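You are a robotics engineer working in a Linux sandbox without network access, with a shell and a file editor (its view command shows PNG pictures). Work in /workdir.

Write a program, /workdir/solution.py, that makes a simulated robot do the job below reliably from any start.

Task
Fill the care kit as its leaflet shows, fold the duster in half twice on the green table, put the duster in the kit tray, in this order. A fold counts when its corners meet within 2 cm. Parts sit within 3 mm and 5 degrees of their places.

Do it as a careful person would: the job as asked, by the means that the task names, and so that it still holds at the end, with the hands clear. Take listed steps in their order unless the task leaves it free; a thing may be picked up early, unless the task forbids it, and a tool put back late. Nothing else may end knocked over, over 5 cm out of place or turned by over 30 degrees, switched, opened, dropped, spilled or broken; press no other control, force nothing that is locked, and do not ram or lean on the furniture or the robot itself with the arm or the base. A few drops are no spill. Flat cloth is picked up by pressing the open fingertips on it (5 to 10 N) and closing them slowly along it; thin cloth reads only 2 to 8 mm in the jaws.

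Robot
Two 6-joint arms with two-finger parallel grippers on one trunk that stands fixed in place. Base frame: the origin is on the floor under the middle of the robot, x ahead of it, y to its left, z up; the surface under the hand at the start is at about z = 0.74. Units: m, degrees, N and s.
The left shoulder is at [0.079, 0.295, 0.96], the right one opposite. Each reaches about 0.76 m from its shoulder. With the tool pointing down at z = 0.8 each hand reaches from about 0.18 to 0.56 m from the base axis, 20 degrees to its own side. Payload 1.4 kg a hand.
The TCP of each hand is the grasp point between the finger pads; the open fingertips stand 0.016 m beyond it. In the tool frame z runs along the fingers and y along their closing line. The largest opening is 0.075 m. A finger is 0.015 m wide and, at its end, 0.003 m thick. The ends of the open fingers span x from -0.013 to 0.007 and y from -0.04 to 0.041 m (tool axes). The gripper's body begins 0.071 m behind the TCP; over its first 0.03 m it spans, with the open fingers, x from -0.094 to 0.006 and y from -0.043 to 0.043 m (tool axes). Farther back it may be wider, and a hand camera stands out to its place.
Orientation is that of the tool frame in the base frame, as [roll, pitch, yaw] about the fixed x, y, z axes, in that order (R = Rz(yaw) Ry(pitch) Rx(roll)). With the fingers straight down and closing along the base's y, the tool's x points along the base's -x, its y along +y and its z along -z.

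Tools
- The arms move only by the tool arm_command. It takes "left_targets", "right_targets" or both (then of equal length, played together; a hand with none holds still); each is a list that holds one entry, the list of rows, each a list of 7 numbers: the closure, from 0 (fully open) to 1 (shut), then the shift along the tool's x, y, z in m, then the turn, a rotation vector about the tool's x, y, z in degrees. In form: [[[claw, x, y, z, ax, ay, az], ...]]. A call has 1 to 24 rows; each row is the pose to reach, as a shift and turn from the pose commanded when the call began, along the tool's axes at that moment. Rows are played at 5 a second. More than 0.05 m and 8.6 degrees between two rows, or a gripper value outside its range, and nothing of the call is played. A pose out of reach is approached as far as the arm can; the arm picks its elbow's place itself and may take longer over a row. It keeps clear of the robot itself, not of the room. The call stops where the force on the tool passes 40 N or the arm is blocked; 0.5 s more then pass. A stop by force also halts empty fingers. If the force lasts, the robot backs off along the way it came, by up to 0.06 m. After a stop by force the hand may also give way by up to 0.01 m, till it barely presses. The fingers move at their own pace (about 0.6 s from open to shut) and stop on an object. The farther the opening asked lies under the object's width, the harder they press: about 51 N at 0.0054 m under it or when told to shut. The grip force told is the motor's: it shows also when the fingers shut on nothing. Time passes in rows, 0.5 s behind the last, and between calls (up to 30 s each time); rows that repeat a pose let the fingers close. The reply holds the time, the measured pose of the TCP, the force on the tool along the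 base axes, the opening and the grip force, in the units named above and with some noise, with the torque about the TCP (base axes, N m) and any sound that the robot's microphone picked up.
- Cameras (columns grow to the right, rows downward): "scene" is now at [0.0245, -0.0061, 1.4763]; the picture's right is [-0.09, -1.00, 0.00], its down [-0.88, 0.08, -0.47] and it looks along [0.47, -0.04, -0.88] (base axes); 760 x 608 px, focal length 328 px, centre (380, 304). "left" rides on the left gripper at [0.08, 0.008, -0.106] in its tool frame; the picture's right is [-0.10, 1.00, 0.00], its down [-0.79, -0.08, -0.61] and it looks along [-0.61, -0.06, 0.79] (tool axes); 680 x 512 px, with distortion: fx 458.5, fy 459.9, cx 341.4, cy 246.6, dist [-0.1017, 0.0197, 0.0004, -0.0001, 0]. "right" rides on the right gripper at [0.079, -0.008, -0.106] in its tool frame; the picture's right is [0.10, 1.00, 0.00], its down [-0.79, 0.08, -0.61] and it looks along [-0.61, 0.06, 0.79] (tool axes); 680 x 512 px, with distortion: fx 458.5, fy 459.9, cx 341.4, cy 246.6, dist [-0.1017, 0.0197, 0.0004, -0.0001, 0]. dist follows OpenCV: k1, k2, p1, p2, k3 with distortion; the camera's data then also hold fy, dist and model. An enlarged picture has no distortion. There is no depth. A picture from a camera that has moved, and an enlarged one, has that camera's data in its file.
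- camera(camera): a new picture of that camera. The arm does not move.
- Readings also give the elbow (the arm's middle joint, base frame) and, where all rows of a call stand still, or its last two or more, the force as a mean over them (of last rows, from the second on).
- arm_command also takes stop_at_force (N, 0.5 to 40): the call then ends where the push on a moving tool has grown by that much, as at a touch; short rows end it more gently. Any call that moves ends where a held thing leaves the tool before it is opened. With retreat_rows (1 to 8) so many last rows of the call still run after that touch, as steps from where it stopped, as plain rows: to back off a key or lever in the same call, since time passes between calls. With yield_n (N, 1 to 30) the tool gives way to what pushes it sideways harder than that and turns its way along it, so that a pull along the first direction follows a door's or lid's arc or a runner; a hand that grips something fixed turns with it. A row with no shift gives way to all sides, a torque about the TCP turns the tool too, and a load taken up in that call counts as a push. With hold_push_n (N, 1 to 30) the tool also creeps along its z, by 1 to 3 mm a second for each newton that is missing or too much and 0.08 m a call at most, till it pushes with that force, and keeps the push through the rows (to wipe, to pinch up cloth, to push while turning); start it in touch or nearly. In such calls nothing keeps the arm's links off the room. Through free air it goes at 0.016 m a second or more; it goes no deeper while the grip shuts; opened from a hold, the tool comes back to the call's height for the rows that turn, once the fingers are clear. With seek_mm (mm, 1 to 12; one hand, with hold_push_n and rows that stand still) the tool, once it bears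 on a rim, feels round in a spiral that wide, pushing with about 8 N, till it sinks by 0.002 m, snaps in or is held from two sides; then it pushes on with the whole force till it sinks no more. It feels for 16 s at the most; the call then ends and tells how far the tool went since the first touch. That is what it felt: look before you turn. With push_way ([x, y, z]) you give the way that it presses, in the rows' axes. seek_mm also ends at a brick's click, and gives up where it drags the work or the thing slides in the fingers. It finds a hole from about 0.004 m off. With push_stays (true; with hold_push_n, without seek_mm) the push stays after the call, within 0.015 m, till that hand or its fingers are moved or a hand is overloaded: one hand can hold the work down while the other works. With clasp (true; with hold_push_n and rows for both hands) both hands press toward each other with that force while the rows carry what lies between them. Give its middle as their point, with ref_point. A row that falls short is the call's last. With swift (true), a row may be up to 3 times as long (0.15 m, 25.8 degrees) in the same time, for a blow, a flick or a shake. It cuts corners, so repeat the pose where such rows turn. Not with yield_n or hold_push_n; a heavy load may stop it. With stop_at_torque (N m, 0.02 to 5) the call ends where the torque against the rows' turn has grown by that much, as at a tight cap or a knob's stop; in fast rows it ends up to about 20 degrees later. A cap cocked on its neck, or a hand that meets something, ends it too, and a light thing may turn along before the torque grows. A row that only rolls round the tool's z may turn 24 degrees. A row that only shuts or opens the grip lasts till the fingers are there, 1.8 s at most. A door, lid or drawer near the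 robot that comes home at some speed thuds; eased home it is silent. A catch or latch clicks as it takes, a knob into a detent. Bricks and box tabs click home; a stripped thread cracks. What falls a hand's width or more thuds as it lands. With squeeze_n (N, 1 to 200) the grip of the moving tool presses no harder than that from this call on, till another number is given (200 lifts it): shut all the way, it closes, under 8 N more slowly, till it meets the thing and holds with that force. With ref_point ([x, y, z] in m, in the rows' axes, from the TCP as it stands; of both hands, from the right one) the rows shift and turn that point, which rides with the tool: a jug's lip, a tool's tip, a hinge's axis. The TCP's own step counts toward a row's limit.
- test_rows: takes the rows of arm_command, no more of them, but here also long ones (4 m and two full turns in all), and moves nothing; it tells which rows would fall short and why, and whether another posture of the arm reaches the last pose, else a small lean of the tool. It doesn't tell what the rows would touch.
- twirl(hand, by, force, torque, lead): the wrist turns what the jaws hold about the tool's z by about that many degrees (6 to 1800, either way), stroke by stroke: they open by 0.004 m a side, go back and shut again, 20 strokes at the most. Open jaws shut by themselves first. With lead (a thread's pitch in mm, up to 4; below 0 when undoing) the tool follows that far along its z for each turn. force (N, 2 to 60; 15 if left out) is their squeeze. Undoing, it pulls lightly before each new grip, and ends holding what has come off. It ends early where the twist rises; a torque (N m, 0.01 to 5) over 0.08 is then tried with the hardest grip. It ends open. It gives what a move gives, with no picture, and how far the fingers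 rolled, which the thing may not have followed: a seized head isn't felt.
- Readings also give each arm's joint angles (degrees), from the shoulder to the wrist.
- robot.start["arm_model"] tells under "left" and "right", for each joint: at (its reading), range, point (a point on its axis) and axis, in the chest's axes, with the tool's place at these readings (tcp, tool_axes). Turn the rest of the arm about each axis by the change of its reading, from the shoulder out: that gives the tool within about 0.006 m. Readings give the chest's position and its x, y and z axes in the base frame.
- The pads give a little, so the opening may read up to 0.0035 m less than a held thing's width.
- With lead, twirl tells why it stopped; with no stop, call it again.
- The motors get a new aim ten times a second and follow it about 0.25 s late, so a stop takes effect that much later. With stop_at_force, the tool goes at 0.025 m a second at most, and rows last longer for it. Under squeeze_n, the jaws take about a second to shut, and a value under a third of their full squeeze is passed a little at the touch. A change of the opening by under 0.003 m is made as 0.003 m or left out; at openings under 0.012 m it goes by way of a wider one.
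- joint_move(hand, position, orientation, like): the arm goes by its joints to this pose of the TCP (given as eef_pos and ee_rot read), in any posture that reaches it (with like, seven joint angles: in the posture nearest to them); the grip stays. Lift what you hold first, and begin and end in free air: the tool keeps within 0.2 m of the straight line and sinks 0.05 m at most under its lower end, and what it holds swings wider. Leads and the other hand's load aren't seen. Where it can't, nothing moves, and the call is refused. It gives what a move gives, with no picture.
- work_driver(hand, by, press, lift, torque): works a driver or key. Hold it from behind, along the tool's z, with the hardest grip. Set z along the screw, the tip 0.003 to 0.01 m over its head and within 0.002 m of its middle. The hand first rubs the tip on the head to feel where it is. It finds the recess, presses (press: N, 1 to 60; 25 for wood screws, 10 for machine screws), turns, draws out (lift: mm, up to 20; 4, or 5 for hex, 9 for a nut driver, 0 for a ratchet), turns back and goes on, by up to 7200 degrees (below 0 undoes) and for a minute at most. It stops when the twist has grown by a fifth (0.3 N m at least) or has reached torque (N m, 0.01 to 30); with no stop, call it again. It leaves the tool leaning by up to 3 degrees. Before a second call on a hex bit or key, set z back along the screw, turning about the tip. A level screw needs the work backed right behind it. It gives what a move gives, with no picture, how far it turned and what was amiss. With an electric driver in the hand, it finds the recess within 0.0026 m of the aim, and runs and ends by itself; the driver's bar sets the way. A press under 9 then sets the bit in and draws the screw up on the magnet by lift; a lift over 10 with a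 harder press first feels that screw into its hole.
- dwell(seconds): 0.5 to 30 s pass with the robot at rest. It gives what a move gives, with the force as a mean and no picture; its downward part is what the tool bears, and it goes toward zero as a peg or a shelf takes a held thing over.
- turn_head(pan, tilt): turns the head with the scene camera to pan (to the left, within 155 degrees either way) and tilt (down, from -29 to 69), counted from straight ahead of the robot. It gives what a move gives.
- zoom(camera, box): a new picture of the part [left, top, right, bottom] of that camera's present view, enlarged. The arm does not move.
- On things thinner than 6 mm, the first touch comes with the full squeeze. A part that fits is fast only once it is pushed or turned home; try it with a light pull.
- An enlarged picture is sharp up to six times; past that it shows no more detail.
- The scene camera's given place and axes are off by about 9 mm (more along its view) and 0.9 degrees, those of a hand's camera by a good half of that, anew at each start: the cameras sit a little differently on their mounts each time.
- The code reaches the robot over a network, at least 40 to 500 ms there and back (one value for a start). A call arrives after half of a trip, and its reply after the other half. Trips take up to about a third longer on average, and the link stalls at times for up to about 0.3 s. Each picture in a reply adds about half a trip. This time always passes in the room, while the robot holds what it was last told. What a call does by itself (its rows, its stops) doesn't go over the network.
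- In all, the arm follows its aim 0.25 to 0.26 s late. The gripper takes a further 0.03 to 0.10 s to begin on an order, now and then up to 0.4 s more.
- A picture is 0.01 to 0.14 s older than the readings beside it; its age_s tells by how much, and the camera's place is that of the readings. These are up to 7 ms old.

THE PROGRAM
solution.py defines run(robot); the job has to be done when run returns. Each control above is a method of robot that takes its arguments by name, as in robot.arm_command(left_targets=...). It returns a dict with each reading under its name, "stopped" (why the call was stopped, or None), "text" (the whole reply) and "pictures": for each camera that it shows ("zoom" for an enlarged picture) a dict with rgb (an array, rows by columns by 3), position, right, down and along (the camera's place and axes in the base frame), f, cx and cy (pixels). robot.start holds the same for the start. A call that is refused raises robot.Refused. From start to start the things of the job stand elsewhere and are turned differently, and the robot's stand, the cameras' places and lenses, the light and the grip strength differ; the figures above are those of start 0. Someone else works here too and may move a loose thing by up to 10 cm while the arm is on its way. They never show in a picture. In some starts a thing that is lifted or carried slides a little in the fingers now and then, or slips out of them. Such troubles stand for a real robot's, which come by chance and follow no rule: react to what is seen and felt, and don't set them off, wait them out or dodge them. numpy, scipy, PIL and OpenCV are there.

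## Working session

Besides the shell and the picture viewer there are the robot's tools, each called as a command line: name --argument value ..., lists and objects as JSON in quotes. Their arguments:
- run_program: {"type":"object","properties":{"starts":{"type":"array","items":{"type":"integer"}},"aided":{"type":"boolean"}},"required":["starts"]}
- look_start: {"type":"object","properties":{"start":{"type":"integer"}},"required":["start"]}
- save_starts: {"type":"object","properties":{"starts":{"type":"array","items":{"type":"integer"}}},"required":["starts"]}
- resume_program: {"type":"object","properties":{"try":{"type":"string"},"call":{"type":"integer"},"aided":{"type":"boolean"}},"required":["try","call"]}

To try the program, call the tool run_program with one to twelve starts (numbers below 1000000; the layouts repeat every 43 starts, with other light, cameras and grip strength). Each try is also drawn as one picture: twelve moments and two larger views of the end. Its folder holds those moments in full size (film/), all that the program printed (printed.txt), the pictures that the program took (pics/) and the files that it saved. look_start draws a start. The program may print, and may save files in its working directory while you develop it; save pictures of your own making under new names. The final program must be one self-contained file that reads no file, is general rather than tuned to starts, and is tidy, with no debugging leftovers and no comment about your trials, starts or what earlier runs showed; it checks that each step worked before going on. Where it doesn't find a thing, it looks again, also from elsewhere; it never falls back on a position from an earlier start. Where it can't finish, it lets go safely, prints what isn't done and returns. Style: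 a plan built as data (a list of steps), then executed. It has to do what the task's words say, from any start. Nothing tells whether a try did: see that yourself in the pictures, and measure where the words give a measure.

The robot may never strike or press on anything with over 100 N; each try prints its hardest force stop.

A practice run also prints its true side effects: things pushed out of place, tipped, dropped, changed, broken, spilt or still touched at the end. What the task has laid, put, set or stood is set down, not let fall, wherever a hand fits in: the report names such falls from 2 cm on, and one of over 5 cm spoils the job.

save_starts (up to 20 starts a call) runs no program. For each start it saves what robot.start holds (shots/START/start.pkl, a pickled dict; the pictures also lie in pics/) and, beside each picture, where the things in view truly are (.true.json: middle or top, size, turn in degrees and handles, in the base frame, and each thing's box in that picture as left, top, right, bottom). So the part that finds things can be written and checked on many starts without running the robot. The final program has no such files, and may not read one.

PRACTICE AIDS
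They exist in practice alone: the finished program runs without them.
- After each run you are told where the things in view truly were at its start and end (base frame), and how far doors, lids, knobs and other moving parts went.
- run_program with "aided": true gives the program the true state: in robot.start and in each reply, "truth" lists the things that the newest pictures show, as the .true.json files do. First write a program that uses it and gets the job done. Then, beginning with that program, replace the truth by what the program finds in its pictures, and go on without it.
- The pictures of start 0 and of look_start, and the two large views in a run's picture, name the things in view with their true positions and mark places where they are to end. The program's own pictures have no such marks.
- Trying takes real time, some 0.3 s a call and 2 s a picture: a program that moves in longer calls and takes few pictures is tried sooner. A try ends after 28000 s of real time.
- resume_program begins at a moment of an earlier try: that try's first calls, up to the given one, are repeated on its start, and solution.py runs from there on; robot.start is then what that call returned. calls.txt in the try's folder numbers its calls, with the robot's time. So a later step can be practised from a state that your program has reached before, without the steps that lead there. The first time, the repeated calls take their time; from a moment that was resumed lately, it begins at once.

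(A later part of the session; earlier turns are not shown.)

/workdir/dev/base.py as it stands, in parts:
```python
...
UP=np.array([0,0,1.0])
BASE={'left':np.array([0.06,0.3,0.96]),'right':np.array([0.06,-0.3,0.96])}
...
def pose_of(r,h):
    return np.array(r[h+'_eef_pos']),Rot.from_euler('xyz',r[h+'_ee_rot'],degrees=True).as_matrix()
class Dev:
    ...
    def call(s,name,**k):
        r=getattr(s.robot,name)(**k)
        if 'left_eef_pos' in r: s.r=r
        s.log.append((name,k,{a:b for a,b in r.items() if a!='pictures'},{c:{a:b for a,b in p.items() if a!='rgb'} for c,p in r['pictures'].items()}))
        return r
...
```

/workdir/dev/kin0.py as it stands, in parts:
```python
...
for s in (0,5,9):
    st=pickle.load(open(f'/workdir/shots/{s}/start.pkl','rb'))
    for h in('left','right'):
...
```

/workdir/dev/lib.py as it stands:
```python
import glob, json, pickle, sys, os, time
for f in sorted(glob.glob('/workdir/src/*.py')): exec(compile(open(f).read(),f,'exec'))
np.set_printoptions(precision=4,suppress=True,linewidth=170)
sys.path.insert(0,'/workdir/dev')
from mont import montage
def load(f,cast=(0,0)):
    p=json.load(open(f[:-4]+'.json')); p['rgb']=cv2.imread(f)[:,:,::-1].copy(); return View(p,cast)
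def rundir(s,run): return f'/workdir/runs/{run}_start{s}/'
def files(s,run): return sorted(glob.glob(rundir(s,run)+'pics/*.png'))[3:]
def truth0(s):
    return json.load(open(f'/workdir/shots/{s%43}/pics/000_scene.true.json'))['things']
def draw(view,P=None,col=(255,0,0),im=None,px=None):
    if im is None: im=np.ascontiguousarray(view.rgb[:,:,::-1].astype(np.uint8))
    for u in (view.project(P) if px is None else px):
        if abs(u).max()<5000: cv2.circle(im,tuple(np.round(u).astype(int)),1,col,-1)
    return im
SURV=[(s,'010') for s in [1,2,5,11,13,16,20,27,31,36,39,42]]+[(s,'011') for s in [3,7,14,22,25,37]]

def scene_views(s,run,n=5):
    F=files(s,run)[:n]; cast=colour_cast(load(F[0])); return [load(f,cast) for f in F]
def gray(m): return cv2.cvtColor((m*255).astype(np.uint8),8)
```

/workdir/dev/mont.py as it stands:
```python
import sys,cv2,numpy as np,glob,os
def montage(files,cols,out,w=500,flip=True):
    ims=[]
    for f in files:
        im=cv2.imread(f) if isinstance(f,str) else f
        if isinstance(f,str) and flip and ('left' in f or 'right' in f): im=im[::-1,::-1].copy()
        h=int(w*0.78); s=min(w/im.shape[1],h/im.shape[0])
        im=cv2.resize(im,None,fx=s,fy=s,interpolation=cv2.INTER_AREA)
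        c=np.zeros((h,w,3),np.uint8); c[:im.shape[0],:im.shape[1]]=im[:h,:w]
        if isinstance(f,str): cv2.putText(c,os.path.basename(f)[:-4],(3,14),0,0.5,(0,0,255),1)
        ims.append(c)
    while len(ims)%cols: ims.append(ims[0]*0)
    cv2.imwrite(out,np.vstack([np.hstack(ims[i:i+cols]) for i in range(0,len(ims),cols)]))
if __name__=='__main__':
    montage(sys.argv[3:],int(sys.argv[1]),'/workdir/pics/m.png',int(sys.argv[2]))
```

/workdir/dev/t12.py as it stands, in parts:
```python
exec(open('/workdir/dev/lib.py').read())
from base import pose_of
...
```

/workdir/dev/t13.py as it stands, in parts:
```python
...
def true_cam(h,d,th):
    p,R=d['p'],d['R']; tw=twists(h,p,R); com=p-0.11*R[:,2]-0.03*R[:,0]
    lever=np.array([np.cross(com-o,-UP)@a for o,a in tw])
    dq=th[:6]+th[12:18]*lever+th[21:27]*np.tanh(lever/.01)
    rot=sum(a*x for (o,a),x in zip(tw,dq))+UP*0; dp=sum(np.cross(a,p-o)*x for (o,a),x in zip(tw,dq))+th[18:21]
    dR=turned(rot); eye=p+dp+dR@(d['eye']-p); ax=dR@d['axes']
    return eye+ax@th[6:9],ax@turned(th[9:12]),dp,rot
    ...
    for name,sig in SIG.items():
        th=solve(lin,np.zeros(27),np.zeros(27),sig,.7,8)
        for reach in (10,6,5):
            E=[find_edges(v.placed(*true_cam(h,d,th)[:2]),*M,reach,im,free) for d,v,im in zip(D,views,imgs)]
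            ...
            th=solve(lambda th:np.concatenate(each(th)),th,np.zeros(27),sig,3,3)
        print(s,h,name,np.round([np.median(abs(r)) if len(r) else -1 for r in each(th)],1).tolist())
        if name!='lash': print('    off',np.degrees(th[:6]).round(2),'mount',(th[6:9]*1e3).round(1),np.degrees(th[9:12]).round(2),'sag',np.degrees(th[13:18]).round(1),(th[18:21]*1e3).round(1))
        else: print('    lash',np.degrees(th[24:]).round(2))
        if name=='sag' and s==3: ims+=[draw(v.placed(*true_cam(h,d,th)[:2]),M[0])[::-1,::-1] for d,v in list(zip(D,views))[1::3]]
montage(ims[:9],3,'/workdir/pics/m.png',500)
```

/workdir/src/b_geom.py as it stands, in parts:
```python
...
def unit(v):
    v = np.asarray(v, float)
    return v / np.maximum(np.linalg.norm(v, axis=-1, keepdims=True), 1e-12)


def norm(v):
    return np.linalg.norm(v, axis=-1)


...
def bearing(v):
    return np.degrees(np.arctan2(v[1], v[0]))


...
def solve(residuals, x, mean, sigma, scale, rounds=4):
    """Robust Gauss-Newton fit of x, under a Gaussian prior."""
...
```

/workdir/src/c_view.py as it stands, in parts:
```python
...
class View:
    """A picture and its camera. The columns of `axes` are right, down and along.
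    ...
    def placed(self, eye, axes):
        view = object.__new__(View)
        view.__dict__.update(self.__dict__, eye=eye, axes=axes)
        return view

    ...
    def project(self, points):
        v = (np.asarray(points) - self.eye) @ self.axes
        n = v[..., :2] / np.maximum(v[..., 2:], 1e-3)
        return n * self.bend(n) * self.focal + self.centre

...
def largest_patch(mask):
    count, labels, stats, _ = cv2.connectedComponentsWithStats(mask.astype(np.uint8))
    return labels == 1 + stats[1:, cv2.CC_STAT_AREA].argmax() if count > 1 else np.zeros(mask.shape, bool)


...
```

```bash
cd /workdir; python3 - <<'E'
s=open('dev/t13.py').read()
s=s.replace("rot=sum(a*x for (o,a),x in zip(tw,dq))+UP*0; dp=sum(np.cross(a,p-o)*x for (o,a),x in zip(tw,dq))+th[18:21]",
"rot=sum(a*x for (o,a),x in zip(tw,dq))+th[27:30]+R@th[33:36]; dp=sum(np.cross(a,p-o)*x for (o,a),x in zip(tw,dq))+th[18:21]+np.cross(th[27:30],p-BASE[h])+sum(unit(tw[i+1][0]-tw[i][0])*th[29+i] for i in(1,2,3))")
a=s.index("SIG={"); b=s.index("ims=[]")
s=s[:a]+'''def sg(off=.03,sag=0,tr=.015,lash=0,brot=0,link=0,tool=0):
    return np.r_[[off]*6,[.004]*3,[.008]*3,np.array([0,.05,.05,.2,.0,.0])*sag,[tr]*3,np.array([0,0,0,.01,.01,.01])*lash,[brot]*3,[link]*3,[tool]*3]+tiny
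SIG={'off':sg(),'base':sg(brot=.02),'sag':sg(sag=1),'sag+base':sg(sag=1,brot=.02),'sbl':sg(sag=1,brot=.02,link=.005),'all':sg(sag=1,brot=.02,link=.005,lash=1)}
'''+s[b:]
s=s.replace("np.zeros(27)","np.zeros(36)")
a=s.index("        print(s,h,name"); b=s.index("        if name=='sag' and s==3")
s=s[:a]+'''        r=each(th); print(s,h,f'{name:9s}',round(np.median(abs(np.concatenate(r))),2),np.round([np.median(abs(r)) if len(r) else -1 for r in r],1).tolist())
        if name in('sag+base',): print('    off',np.degrees(th[:6]).round(2),'mount',(th[6:9]*1e3).round(1),np.degrees(th[9:12]).round(2),'sag',np.degrees(th[13:16]).round(1),(th[18:21]*1e3).round(1),np.degrees(th[27:30]).round(2))
'''+s[b:].replace("name=='sag'","name=='sag+base'")
s=s.replace("th=solve(lambda th:np.concatenate(each(th)),th,np.zeros(36),sig,3,3)","th=solve(lambda th:np.concatenate(each(th)),th,np.zeros(36),sig,reach/3,3)").replace("(10,6,5)","(10,6,4)")
open('dev/t13.py','w').write(s)
E
python3 dev/t13.py
```

```text
3 left off       0.94 [3.9, 0.7, 0.8, 1.4, 0.8, 0.3, 1.5, 1.2, 1.1, 0.5, 0.3, 1.8, 2.8, 0.6]
3 left base      0.88 [1.8, 0.7, 0.9, 1.5, 0.8, 0.4, 0.8, 1.5, 1.2, 0.4, 0.6, 2.0, 1.6, 0.4]
3 left sag       0.91 [2.4, 0.8, 0.7, 1.7, 0.7, 0.4, 1.2, 1.1, 1.1, 0.2, 0.4, 1.8, 2.5, 0.4]
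3 left sag+base  0.73 [0.2, 0.6, 0.8, 0.6, 0.8, 0.5, 0.3, 0.9, 0.9, 0.4, 0.5, 1.9, 1.2, 0.6]
    off [-0.21  1.23 -1.36  1.77 -0.37  0.48] mount [ 4.  -2.8  5.6] [-0.61  0.39  0.26] sag [-0.1  8.5 -6.4] [12.1 -2.3  2.9] [ 0.1  -1.45 -0.09]
3 left sbl       0.65 [1.5, 0.4, 0.7, 0.5, 0.9, 0.3, 0.4, 0.9, 0.7, 0.3, 0.5, 1.7, 0.3, 1.1]
3 left all       0.58 [2.4, 0.5, 0.6, 0.4, 0.5, 0.3, 0.8, 0.9, 0.8, 0.3, 0.2, 1.1, 0.2, 1.2]
3 right off       1.18 [1.1, 1.6, 1.3, 0.8, 1.2, 0.4, 1.0, 0.8, 1.3, 0.8, 1.5, 1.4, 1.1]
3 right base      0.92 [0.7, 1.5, 0.5, 1.1, 0.8, 0.3, 1.5, 0.6, 0.8, 1.0, 1.3, 0.7, 2.5]
3 right sag       1.09 [1.0, 1.2, 0.9, 0.6, 1.1, 0.6, 0.8, 0.6, 1.6, 1.1, 1.6, 1.4, 1.9]
3 right sag+base  0.83 [0.5, 1.4, 0.5, 0.8, 0.7, 0.5, 1.2, 0.2, 1.0, 1.1, 1.3, 0.7, 1.3]
    off [-0.71  0.8  -1.19 -3.62 -3.01 -1.82] mount [-1.2  4.1 -6. ] [-0.14  0.39  0.45] sag [-0.   4.1 -7.4] [-16.1   0.7   1.7] [-0.82 -0.65 -0.32]
3 right sbl       0.78 [0.7, 1.6, 0.5, 0.6, 0.6, 0.5, 0.9, 0.3, 1.0, 1.1, 1.1, 0.7, 1.2]
3 right all       0.79 [0.9, 1.5, 0.5, 0.6, 0.6, 0.5, 1.0, 0.3, 1.0, 1.1, 1.2, 0.7, 1.2]
7 left off       0.91 [0.7, 0.9, 1.5, 1.0, 0.7, 0.6, 0.5, 1.0, 0.5, 1.1, 2.4, 0.4, 0.8, 0.9]
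7 left base      0.84 [0.5, 0.8, 0.8, 1.1, 0.8, 0.6, 0.8, 0.9, 0.7, 0.7, 2.0, 0.5, 0.7, 1.1]
7 left sag       0.8 [1.7, 0.9, 0.9, 0.8, 0.6, 0.7, 1.3, 0.5, 0.5, 1.7, 1.6, 0.4, 0.8, 0.5]
7 left sag+base  0.74 [0.6, 0.8, 0.7, 0.9, 0.7, 0.5, 0.7, 0.5, 0.6, 1.9, 1.4, 0.4, 0.7, 0.7]
    off [-0.14  0.84 -1.31 -4.22  0.86  2.42] mount [ 7.7  1.8 -3.8] [-0.29  0.23 -0.26] sag [ 0.6  4.4 -7.8] [-14.5  -1.   -0.8] [-0.25 -0.67 -0.06]
7 left sbl       0.68 [2.1, 0.8, 0.5, 0.9, 0.3, 0.7, 0.7, 0.5, 0.6, 1.4, 0.5, 1.2, 1.1, 0.4]
7 left all       0.67 [1.5, 0.8, 0.5, 0.9, 0.3, 0.6, 0.6, 0.5, 0.6, 1.8, 0.5, 1.0, 1.2, 0.4]
7 right off       0.87 [1.4, 0.5, 1.3, 0.9, 0.5, 0.6, 1.9, 0.9, 1.9, 1.0, 1.1, 0.9, 0.6]
7 right base      0.62 [0.3, 0.5, 0.8, 0.5, 0.7, 0.8, 1.0, 0.9, 0.3, 0.4, 0.6, 0.5, 1.2]
7 right sag       0.78 [0.8, 0.6, 0.8, 0.7, 0.5, 0.5, 1.8, 0.7, 0.5, 1.0, 1.1, 1.2, 0.3]
7 right sag+base  0.53 [0.2, 0.5, 0.5, 0.5, 0.6, 0.5, 0.8, 0.4, 0.5, 0.5, 0.8, 0.6, 0.9]
    off [ 0.09  1.2  -0.63  0.39  0.76 -0.42] mount [-2.6 -2.7 -1.7] [0.12 0.16 0.1 ] sag [ 0.3  3.1 -2.7] [ 3.2  4.3 -1.2] [-0.18 -1.18  0.04]
7 right sbl       0.47 [0.9, 0.5, 0.6, 0.3, 0.2, 0.5, 1.1, 0.4, 0.5, 0.5, 0.7, 0.5, 0.7]
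7 right all       0.46 [0.9, 0.5, 0.6, 0.3, 0.3, 0.5, 0.9, 0.4, 0.5, 0.5, 0.6, 0.5, 0.7]
22 left off       0.61 [1.2, 0.6, 0.6, 0.5, 0.5, 0.3, 3.8, 0.7, 0.8, 0.5, 0.7, 0.7, 1.2, 0.7]
22 left base      0.63 [0.4, 0.6, 0.4, 0.5, 0.5, 0.3, 1.6, 0.8, 1.0, 0.7, 0.8, 1.0, 0.9, 1.6]
22 left sag       0.51 [3.3, 0.7, 0.4, 0.4, 0.3, 0.3, 0.6, 0.7, 0.9, 1.0, 0.6, 0.4, 1.6, 0.5]
22 left sag+base  0.49 [2.9, 0.5, 0.5, 0.3, 0.4, 0.3, 0.3, 0.6, 1.0, 0.8, 0.9, 0.3, 1.8, 0.4]
    off [ 0.23 -2.23  1.29  2.09  0.41 -0.4 ] mount [-2.7 -4.4  4.9] [-0.13 -0.37 -0.18] sag [2.9 1.  5.1] [13.9 -4.3 -1.6] [ 0.28 -0.08  0.1 ]
22 left sbl       0.46 [2.5, 0.7, 0.5, 0.3, 0.3, 0.2, 0.2, 0.7, 0.6, 0.7, 0.6, 0.3, 2.5, 0.4]
22 left all       0.46 [1.8, 0.7, 0.5, 0.3, 0.3, 0.2, 0.2, 0.7, 0.7, 0.8, 0.7, 0.4, 2.7, 0.3]
22 right off       0.78 [0.6, 0.5, 0.9, 0.5, 0.8, 4.4, 1.4, 0.7, 1.1, 0.8, 1.2, 0.7, 0.4]
22 right base      0.61 [0.4, 0.2, 0.6, 0.5, 0.4, -1.0, 0.9, 0.7, 0.7, 0.6, 1.1, 0.7, 0.9]
22 right sag       0.78 [0.4, 0.4, 0.6, 0.5, 0.9, 0.6, 0.8, 1.4, 1.0, 0.9, 1.2, 0.7, 0.5]
22 right sag+base  0.64 [4.2, 0.4, 0.5, 0.4, 0.4, 0.7, 0.9, 0.7, 0.8, 0.7, 1.0, 0.7, 0.5]
    off [-0.1  -0.2   1.15 -2.09 -1.35 -2.61] mount [0.6 5.7 1.8] [ 0.81  0.1  -0.11] sag [1.6 1.4 0.6] [0.9 0.4 4.5] [-0.05 -0.58 -0.05]
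22 right sbl       0.66 [1.1, 0.3, 0.4, 0.5, 0.4, 0.6, 0.8, 1.2, 0.9, 0.5, 1.1, 0.7, 0.5]
22 right all       0.65 [1.1, 0.3, 0.4, 0.5, 0.4, 0.6, 0.9, 1.2, 0.9, 0.6, 1.1, 0.7, 0.4]
25 left off       1.0 [1.6, 1.7, 0.7, 1.0, 0.5, 1.6, 0.2, 1.1, 1.1, 0.8, 0.4, 1.0, 2.3, 1.6]
25 left base      0.96 [0.2, 1.2, 0.6, 1.1, 0.5, 0.5, 1.5, 1.5, 0.5, 0.3, 1.3, 0.9, 2.0, 1.5]
25 left sag       0.79 [2.2, 1.2, 0.4, 1.1, 0.3, 1.1, 0.3, 0.9, 1.2, 0.4, 0.6, 3.1, 1.9, 1.0]
25 left sag+base  0.65 [0.1, 0.7, 0.5, 0.9, 0.6, 0.5, 2.0, 0.6, 0.5, 0.3, 1.4, 0.9, 1.8, 0.2]
    off [ 0.24  1.47 -0.52  1.17  0.63 -0.62] mount [ 4.1 -0.6  0.5] [ 0.43 -0.12 -0.12] sag [ 0.3  8.3 -8.7] [11.9 -7.4 -0.4] [ 0.08 -1.92  0.11]
25 left sbl       0.61 [1.4, 0.6, 0.4, 0.7, 0.5, 0.6, 2.3, 0.6, 0.5, 0.5, 1.2, 1.6, 1.4, 0.2]
25 left all       0.57 [0.2, 0.6, 0.4, 0.6, 0.5, 0.5, 1.3, 0.7, 0.6, 0.4, 1.4, 0.9, 1.7, 0.1]
25 right off       0.87 [0.9, 0.5, 0.7, 1.2, 0.6, 0.5, 1.2, 0.8, 1.9, 0.9, 1.1, 1.2, 0.5]
25 right base      0.54 [0.8, 0.4, 0.4, 0.5, 0.4, 0.4, 1.0, 1.1, 0.6, 0.6, 0.8, 0.8, 0.6]
25 right sag       0.87 [0.5, 0.5, 0.8, 1.2, 0.8, 0.5, 1.3, 0.8, 2.1, 0.9, 0.9, 1.2, 0.7]
25 right sag+base  0.5 [0.9, 0.4, 0.4, 0.5, 0.4, 0.5, 1.4, 0.7, 0.5, 0.7, 1.0, 0.7, 0.2]
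    off [-0.43  2.26 -2.4   0.46 -1.41 -1.22] mount [-1.3 -0.2 10.6] [ 0.33  0.09 -0.04] sag [-1.5  6.4 -7.4] [2.8 4.1 4.6] [-0.41 -0.57 -0.19]
25 right sbl       0.47 [0.3, 0.3, 0.6, 0.4, 0.3, 0.5, 0.5, 0.7, 0.4, 0.8, 1.0, 0.7, 0.3]
25 right all       0.45 [0.5, 0.3, 0.5, 0.4, 0.3, 0.5, 0.6, 0.6, 0.4, 0.7, 1.0, 0.6, 0.2]
```

```bash
cd /workdir; cat > dev/t14.py <<'E'
exec(open('/workdir/dev/lib.py').read())
from base import pose_of
res={'left':[],'right':[]}; ims=[]
for s in range(46):
    st=pickle.load(open(f'/workdir/shots/{s}/start.pkl','rb'))
    for h in ('left','right'):
        p,R=pose_of(st,h); v=View(st['pictures'][h]); v=v.placed(R.T@(v.eye-p),R.T@v.axes)
        g=v.smooth.max(2); tips=[]
        for sg in(-1,1):
            u=v.project([0,sg*.039,.016]).astype(int); roi=g[u[1]-45:u[1]+55,u[0]-40:u[0]+40]
            if np.percentile(roi[:20],2)<125: break
            m=largest_patch(roi<(np.median(roi[:20])+np.percentile(roi,5))/2); ys,xs=np.nonzero(m)
            if len(ys)<200 or ys.min()<5: break
            k=ys<=ys.min()+2; tips.append([xs[k].mean()+u[0]-40,ys.min()-.5+u[1]-45])
        else:
            a,b=v.ray(np.array(tips)); d=.0785/norm(a-b); A,B=v.eye+a*d,v.eye+b*d
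            res[h].append(np.r_[(A+B)/2,(B-A)])
for h in res:
    r=np.array(res[h])*1e3; print(h,len(r),np.median(r,0),r.mean(0),r.std(0))
# moved things in 011
for s in [3,7,22,25]:
    log=pickle.load(open(rundir(s,'011')+'log.pkl','rb')); seen={}
    for i,l in enumerate(log):
        for t in l[2].get('truth',[]):
            if 'centre' in t:
                c=tuple(t['centre'][:2]); L=seen.setdefault(t['name'],[])
                if all(norm(np.subtract(c,o[1]))>.004 for o in L): L.append((i,c))
    print(s,seen)
E
python3 dev/t14.py
```

```text
left 13 [ 6.196   1.8467 16.4824 -2.3858 78.3578  4.0077] [ 5.4329  0.8535 16.0096 -2.569  78.3582  3.9354] [4.1902 3.0845 3.6736 0.3224 0.003  0.2376]
right 13 [ 5.1646 -3.7759 15.8595  2.5028 78.3543 -4.0437] [ 4.8076 -2.7494 15.3263  2.4138 78.3549 -4.1008] [2.3867 2.518  4.8014 0.2974 0.0035 0.1891]
3 {'polish tin': [(0, (0.363, 0.351))], 'oil bottle': [(0, (0.323, 0.249))], 'buffing brush': [(0, (0.419, 0.24))], 'filler stick': [(0, (0.545, 0.255)), (0, (0.47, 0.305))], 'duster': [(0, (0.499, 0.02))], 'kit tray': [(11, (0.48, -0.286))], 'care kit leaflet': [(11, (0.762, -0.184))]}
7 {'polish tin': [(0, (0.378, 0.229))], 'oil bottle': [(0, (0.523, 0.293))], 'buffing brush': [(0, (0.482, 0.182))], 'filler stick': [(0, (0.337, 0.336)), (0, (0.419, 0.32))], 'duster': [(0, (0.445, -0.034))], 'kit tray': [(11, (0.43, -0.336))], 'care kit leaflet': [(11, (0.727, -0.259))]}
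22 {'polish tin': [(0, (0.339, 0.359))], 'oil bottle': [(0, (0.567, 0.349))], 'buffing brush': [(0, (0.57, 0.228))], 'filler stick': [(0, (0.458, 0.405)), (0, (0.417, 0.304))], 'duster': [(0, (0.378, 0.077))], 'kit tray': [(11, (0.38, -0.236))], 'care kit leaflet': [(11, (0.682, -0.091))]}
25 {'polish tin': [(0, (0.351, 0.312))], 'oil bottle': [(0, (0.497, 0.228))], 'buffing brush': [(0, (0.676, 0.298))], 'filler stick': [(0, (0.509, 0.336)), (0, (0.457, 0.341))], 'duster': [(0, (0.465, 0.018))], 'kit tray': [(11, (0.48, -0.286))], 'care kit leaflet': [(11, (0.775, -0.187))]}
```

```bash
cd /workdir; cat > dev/t15.py <<'E'
exec(open('/workdir/dev/lib.py').read())
from base import BASE
rows=[]
for s in range(43):
    T=truth0(s); t=[t for t in T if t['name']=='green table'][0]['top']; C=np.array([t for t in T if t['name']=='duster'][0]['own_corners'])[:,:2]
    c=C.mean(0); P=c+(C-c)*0.88
    rl=norm(P[3]-BASE['left'][:2]); rr=norm(P[2]-BASE['right'][:2])
    rows.append((round(max(rl,rr),3),s,t[0],t[1],round(rl,3),round(rr,3),'near',C[:2,0].round(2).tolist(),'gap',round(C[:2,0].min()-t[0]+.308,3),'y',C[:2,1].round(2).tolist(),'traygap',round(C[1:3,1].min()-(t[1]-.148),3),'yaw',round(bearing(C[2]-C[1]))))
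for r in sorted(rows): print(*r)
E
python3 dev/t15.py
```

```text
0.524 22 0.485 0.03 0.452 0.524 near [0.2, 0.22] gap 0.024 y [0.24, -0.09] traygap 0.03 yaw 2
0.524 40 0.535 -0.07 0.523 0.524 near [0.25, 0.26] gap 0.019 y [0.13, -0.2] traygap 0.023 yaw 2
0.537 20 0.535 -0.02 0.506 0.537 near [0.24, 0.26] gap 0.015 y [0.17, -0.16] traygap 0.013 yaw 3
0.539 26 0.535 -0.07 0.539 0.52 near [0.27, 0.26] gap 0.029 y [0.16, -0.16] traygap 0.038 yaw -3
0.541 0 0.535 -0.02 0.512 0.541 near [0.25, 0.26] gap 0.026 y [0.2, -0.13] traygap 0.04 yaw 1
0.541 16 0.485 0.03 0.479 0.541 near [0.23, 0.24] gap 0.052 y [0.24, -0.08] traygap 0.037 yaw 1
0.543 8 0.535 -0.02 0.53 0.543 near [0.27, 0.27] gap 0.041 y [0.19, -0.13] traygap 0.031 yaw -1
0.546 19 0.535 -0.07 0.508 0.546 near [0.24, 0.28] gap 0.013 y [0.14, -0.19] traygap 0.032 yaw 6
0.553 7 0.535 -0.07 0.553 0.542 near [0.28, 0.28] gap 0.049 y [0.13, -0.19] traygap 0.025 yaw 0
0.572 24 0.585 -0.02 0.545 0.572 near [0.28, 0.3] gap 0.007 y [0.18, -0.14] traygap 0.025 yaw 1
0.573 2 0.535 0.08 0.486 0.573 near [0.24, 0.26] gap 0.013 y [0.28, -0.04] traygap 0.025 yaw 1
0.578 25 0.585 -0.02 0.553 0.578 near [0.29, 0.31] gap 0.015 y [0.18, -0.14] traygap 0.024 yaw 1
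0.581 27 0.585 -0.12 0.581 0.549 near [0.29, 0.3] gap 0.009 y [0.07, -0.25] traygap 0.018 yaw 2
0.581 31 0.585 -0.07 0.581 0.562 near [0.31, 0.3] gap 0.026 y [0.14, -0.18] traygap 0.026 yaw -1
0.583 21 0.535 0.08 0.472 0.583 near [0.23, 0.26] gap -0.0 y [0.29, -0.04] traygap 0.032 yaw 4
0.586 12 0.585 -0.07 0.586 0.564 near [0.32, 0.3] gap 0.024 y [0.17, -0.15] traygap 0.042 yaw -4
0.588 28 0.535 -0.02 0.488 0.588 near [0.24, 0.3] gap 0.011 y [0.18, -0.14] traygap 0.032 yaw 11
0.593 30 0.535 0.03 0.52 0.593 near [0.27, 0.3] gap 0.043 y [0.22, -0.1] traygap 0.016 yaw 4
0.594 41 0.585 0.03 0.554 0.594 near [0.3, 0.3] gap 0.026 y [0.24, -0.08] traygap 0.03 yaw -1
0.6 5 0.585 -0.02 0.548 0.6 near [0.29, 0.32] gap 0.014 y [0.18, -0.14] traygap 0.026 yaw 5
0.602 1 0.585 -0.07 0.594 0.602 near [0.33, 0.34] gap 0.051 y [0.16, -0.16] traygap 0.054 yaw 1
0.605 4 0.535 0.08 0.507 0.605 near [0.26, 0.28] gap 0.035 y [0.29, -0.03] traygap 0.037 yaw 2
0.61 23 0.585 -0.07 0.598 0.61 near [0.33, 0.35] gap 0.05 y [0.12, -0.2] traygap 0.018 yaw 4
0.612 38 0.585 0.03 0.569 0.612 near [0.32, 0.32] gap 0.041 y [0.23, -0.09] traygap 0.025 yaw 0
0.616 11 0.585 -0.12 0.616 0.569 near [0.32, 0.32] gap 0.043 y [0.09, -0.23] traygap 0.025 yaw -2
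0.62 13 0.585 0.08 0.543 0.62 near [0.3, 0.3] gap 0.022 y [0.3, -0.02] traygap 0.042 yaw 0
0.622 3 0.585 -0.02 0.574 0.622 near [0.32, 0.35] gap 0.039 y [0.17, -0.15] traygap 0.016 yaw 5
0.623 15 0.585 0.03 0.557 0.623 near [0.31, 0.34] gap 0.03 y [0.22, -0.1] traygap 0.013 yaw 4
0.624 18 0.585 -0.02 0.582 0.624 near [0.32, 0.35] gap 0.048 y [0.18, -0.14] traygap 0.031 yaw 3
0.627 10 0.585 0.03 0.561 0.627 near [0.31, 0.33] gap 0.035 y [0.24, -0.08] traygap 0.037 yaw 2
0.627 36 0.585 0.03 0.571 0.627 near [0.32, 0.34] gap 0.042 y [0.22, -0.1] traygap 0.014 yaw 3
0.629 6 0.585 0.03 0.537 0.629 near [0.29, 0.34] gap 0.012 y [0.22, -0.1] traygap 0.013 yaw 7
0.637 34 0.585 0.03 0.569 0.637 near [0.32, 0.35] gap 0.042 y [0.22, -0.1] traygap 0.017 yaw 4
0.638 37 0.585 0.03 0.551 0.638 near [0.3, 0.33] gap 0.028 y [0.27, -0.05] traygap 0.067 yaw 3
0.639 33 0.635 -0.07 0.627 0.639 near [0.36, 0.38] gap 0.029 y [0.12, -0.2] traygap 0.019 yaw 4
0.65 35 0.635 -0.02 0.611 0.65 near [0.35, 0.38] gap 0.025 y [0.17, -0.16] traygap 0.013 yaw 4
0.654 17 0.635 0.03 0.595 0.654 near [0.34, 0.37] gap 0.018 y [0.22, -0.1] traygap 0.014 yaw 3
0.66 29 0.635 -0.02 0.631 0.66 near [0.37, 0.39] gap 0.046 y [0.18, -0.14] traygap 0.023 yaw 2
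0.664 39 0.585 0.08 0.564 0.664 near [0.32, 0.35] gap 0.043 y [0.27, -0.05] traygap 0.019 yaw 5
0.669 42 0.635 0.08 0.603 0.669 near [0.36, 0.37] gap 0.031 y [0.28, -0.04] traygap 0.024 yaw 0
0.673 32 0.635 0.03 0.61 0.673 near [0.36, 0.38] gap 0.035 y [0.24, -0.08] traygap 0.037 yaw 2
0.678 9 0.585 0.08 0.575 0.678 near [0.33, 0.36] gap 0.054 y [0.3, -0.02] traygap 0.049 yaw 4
0.683 14 0.635 0.03 0.603 0.683 near [0.36, 0.38] gap 0.031 y [0.26, -0.06] traygap 0.06 yaw 3
```

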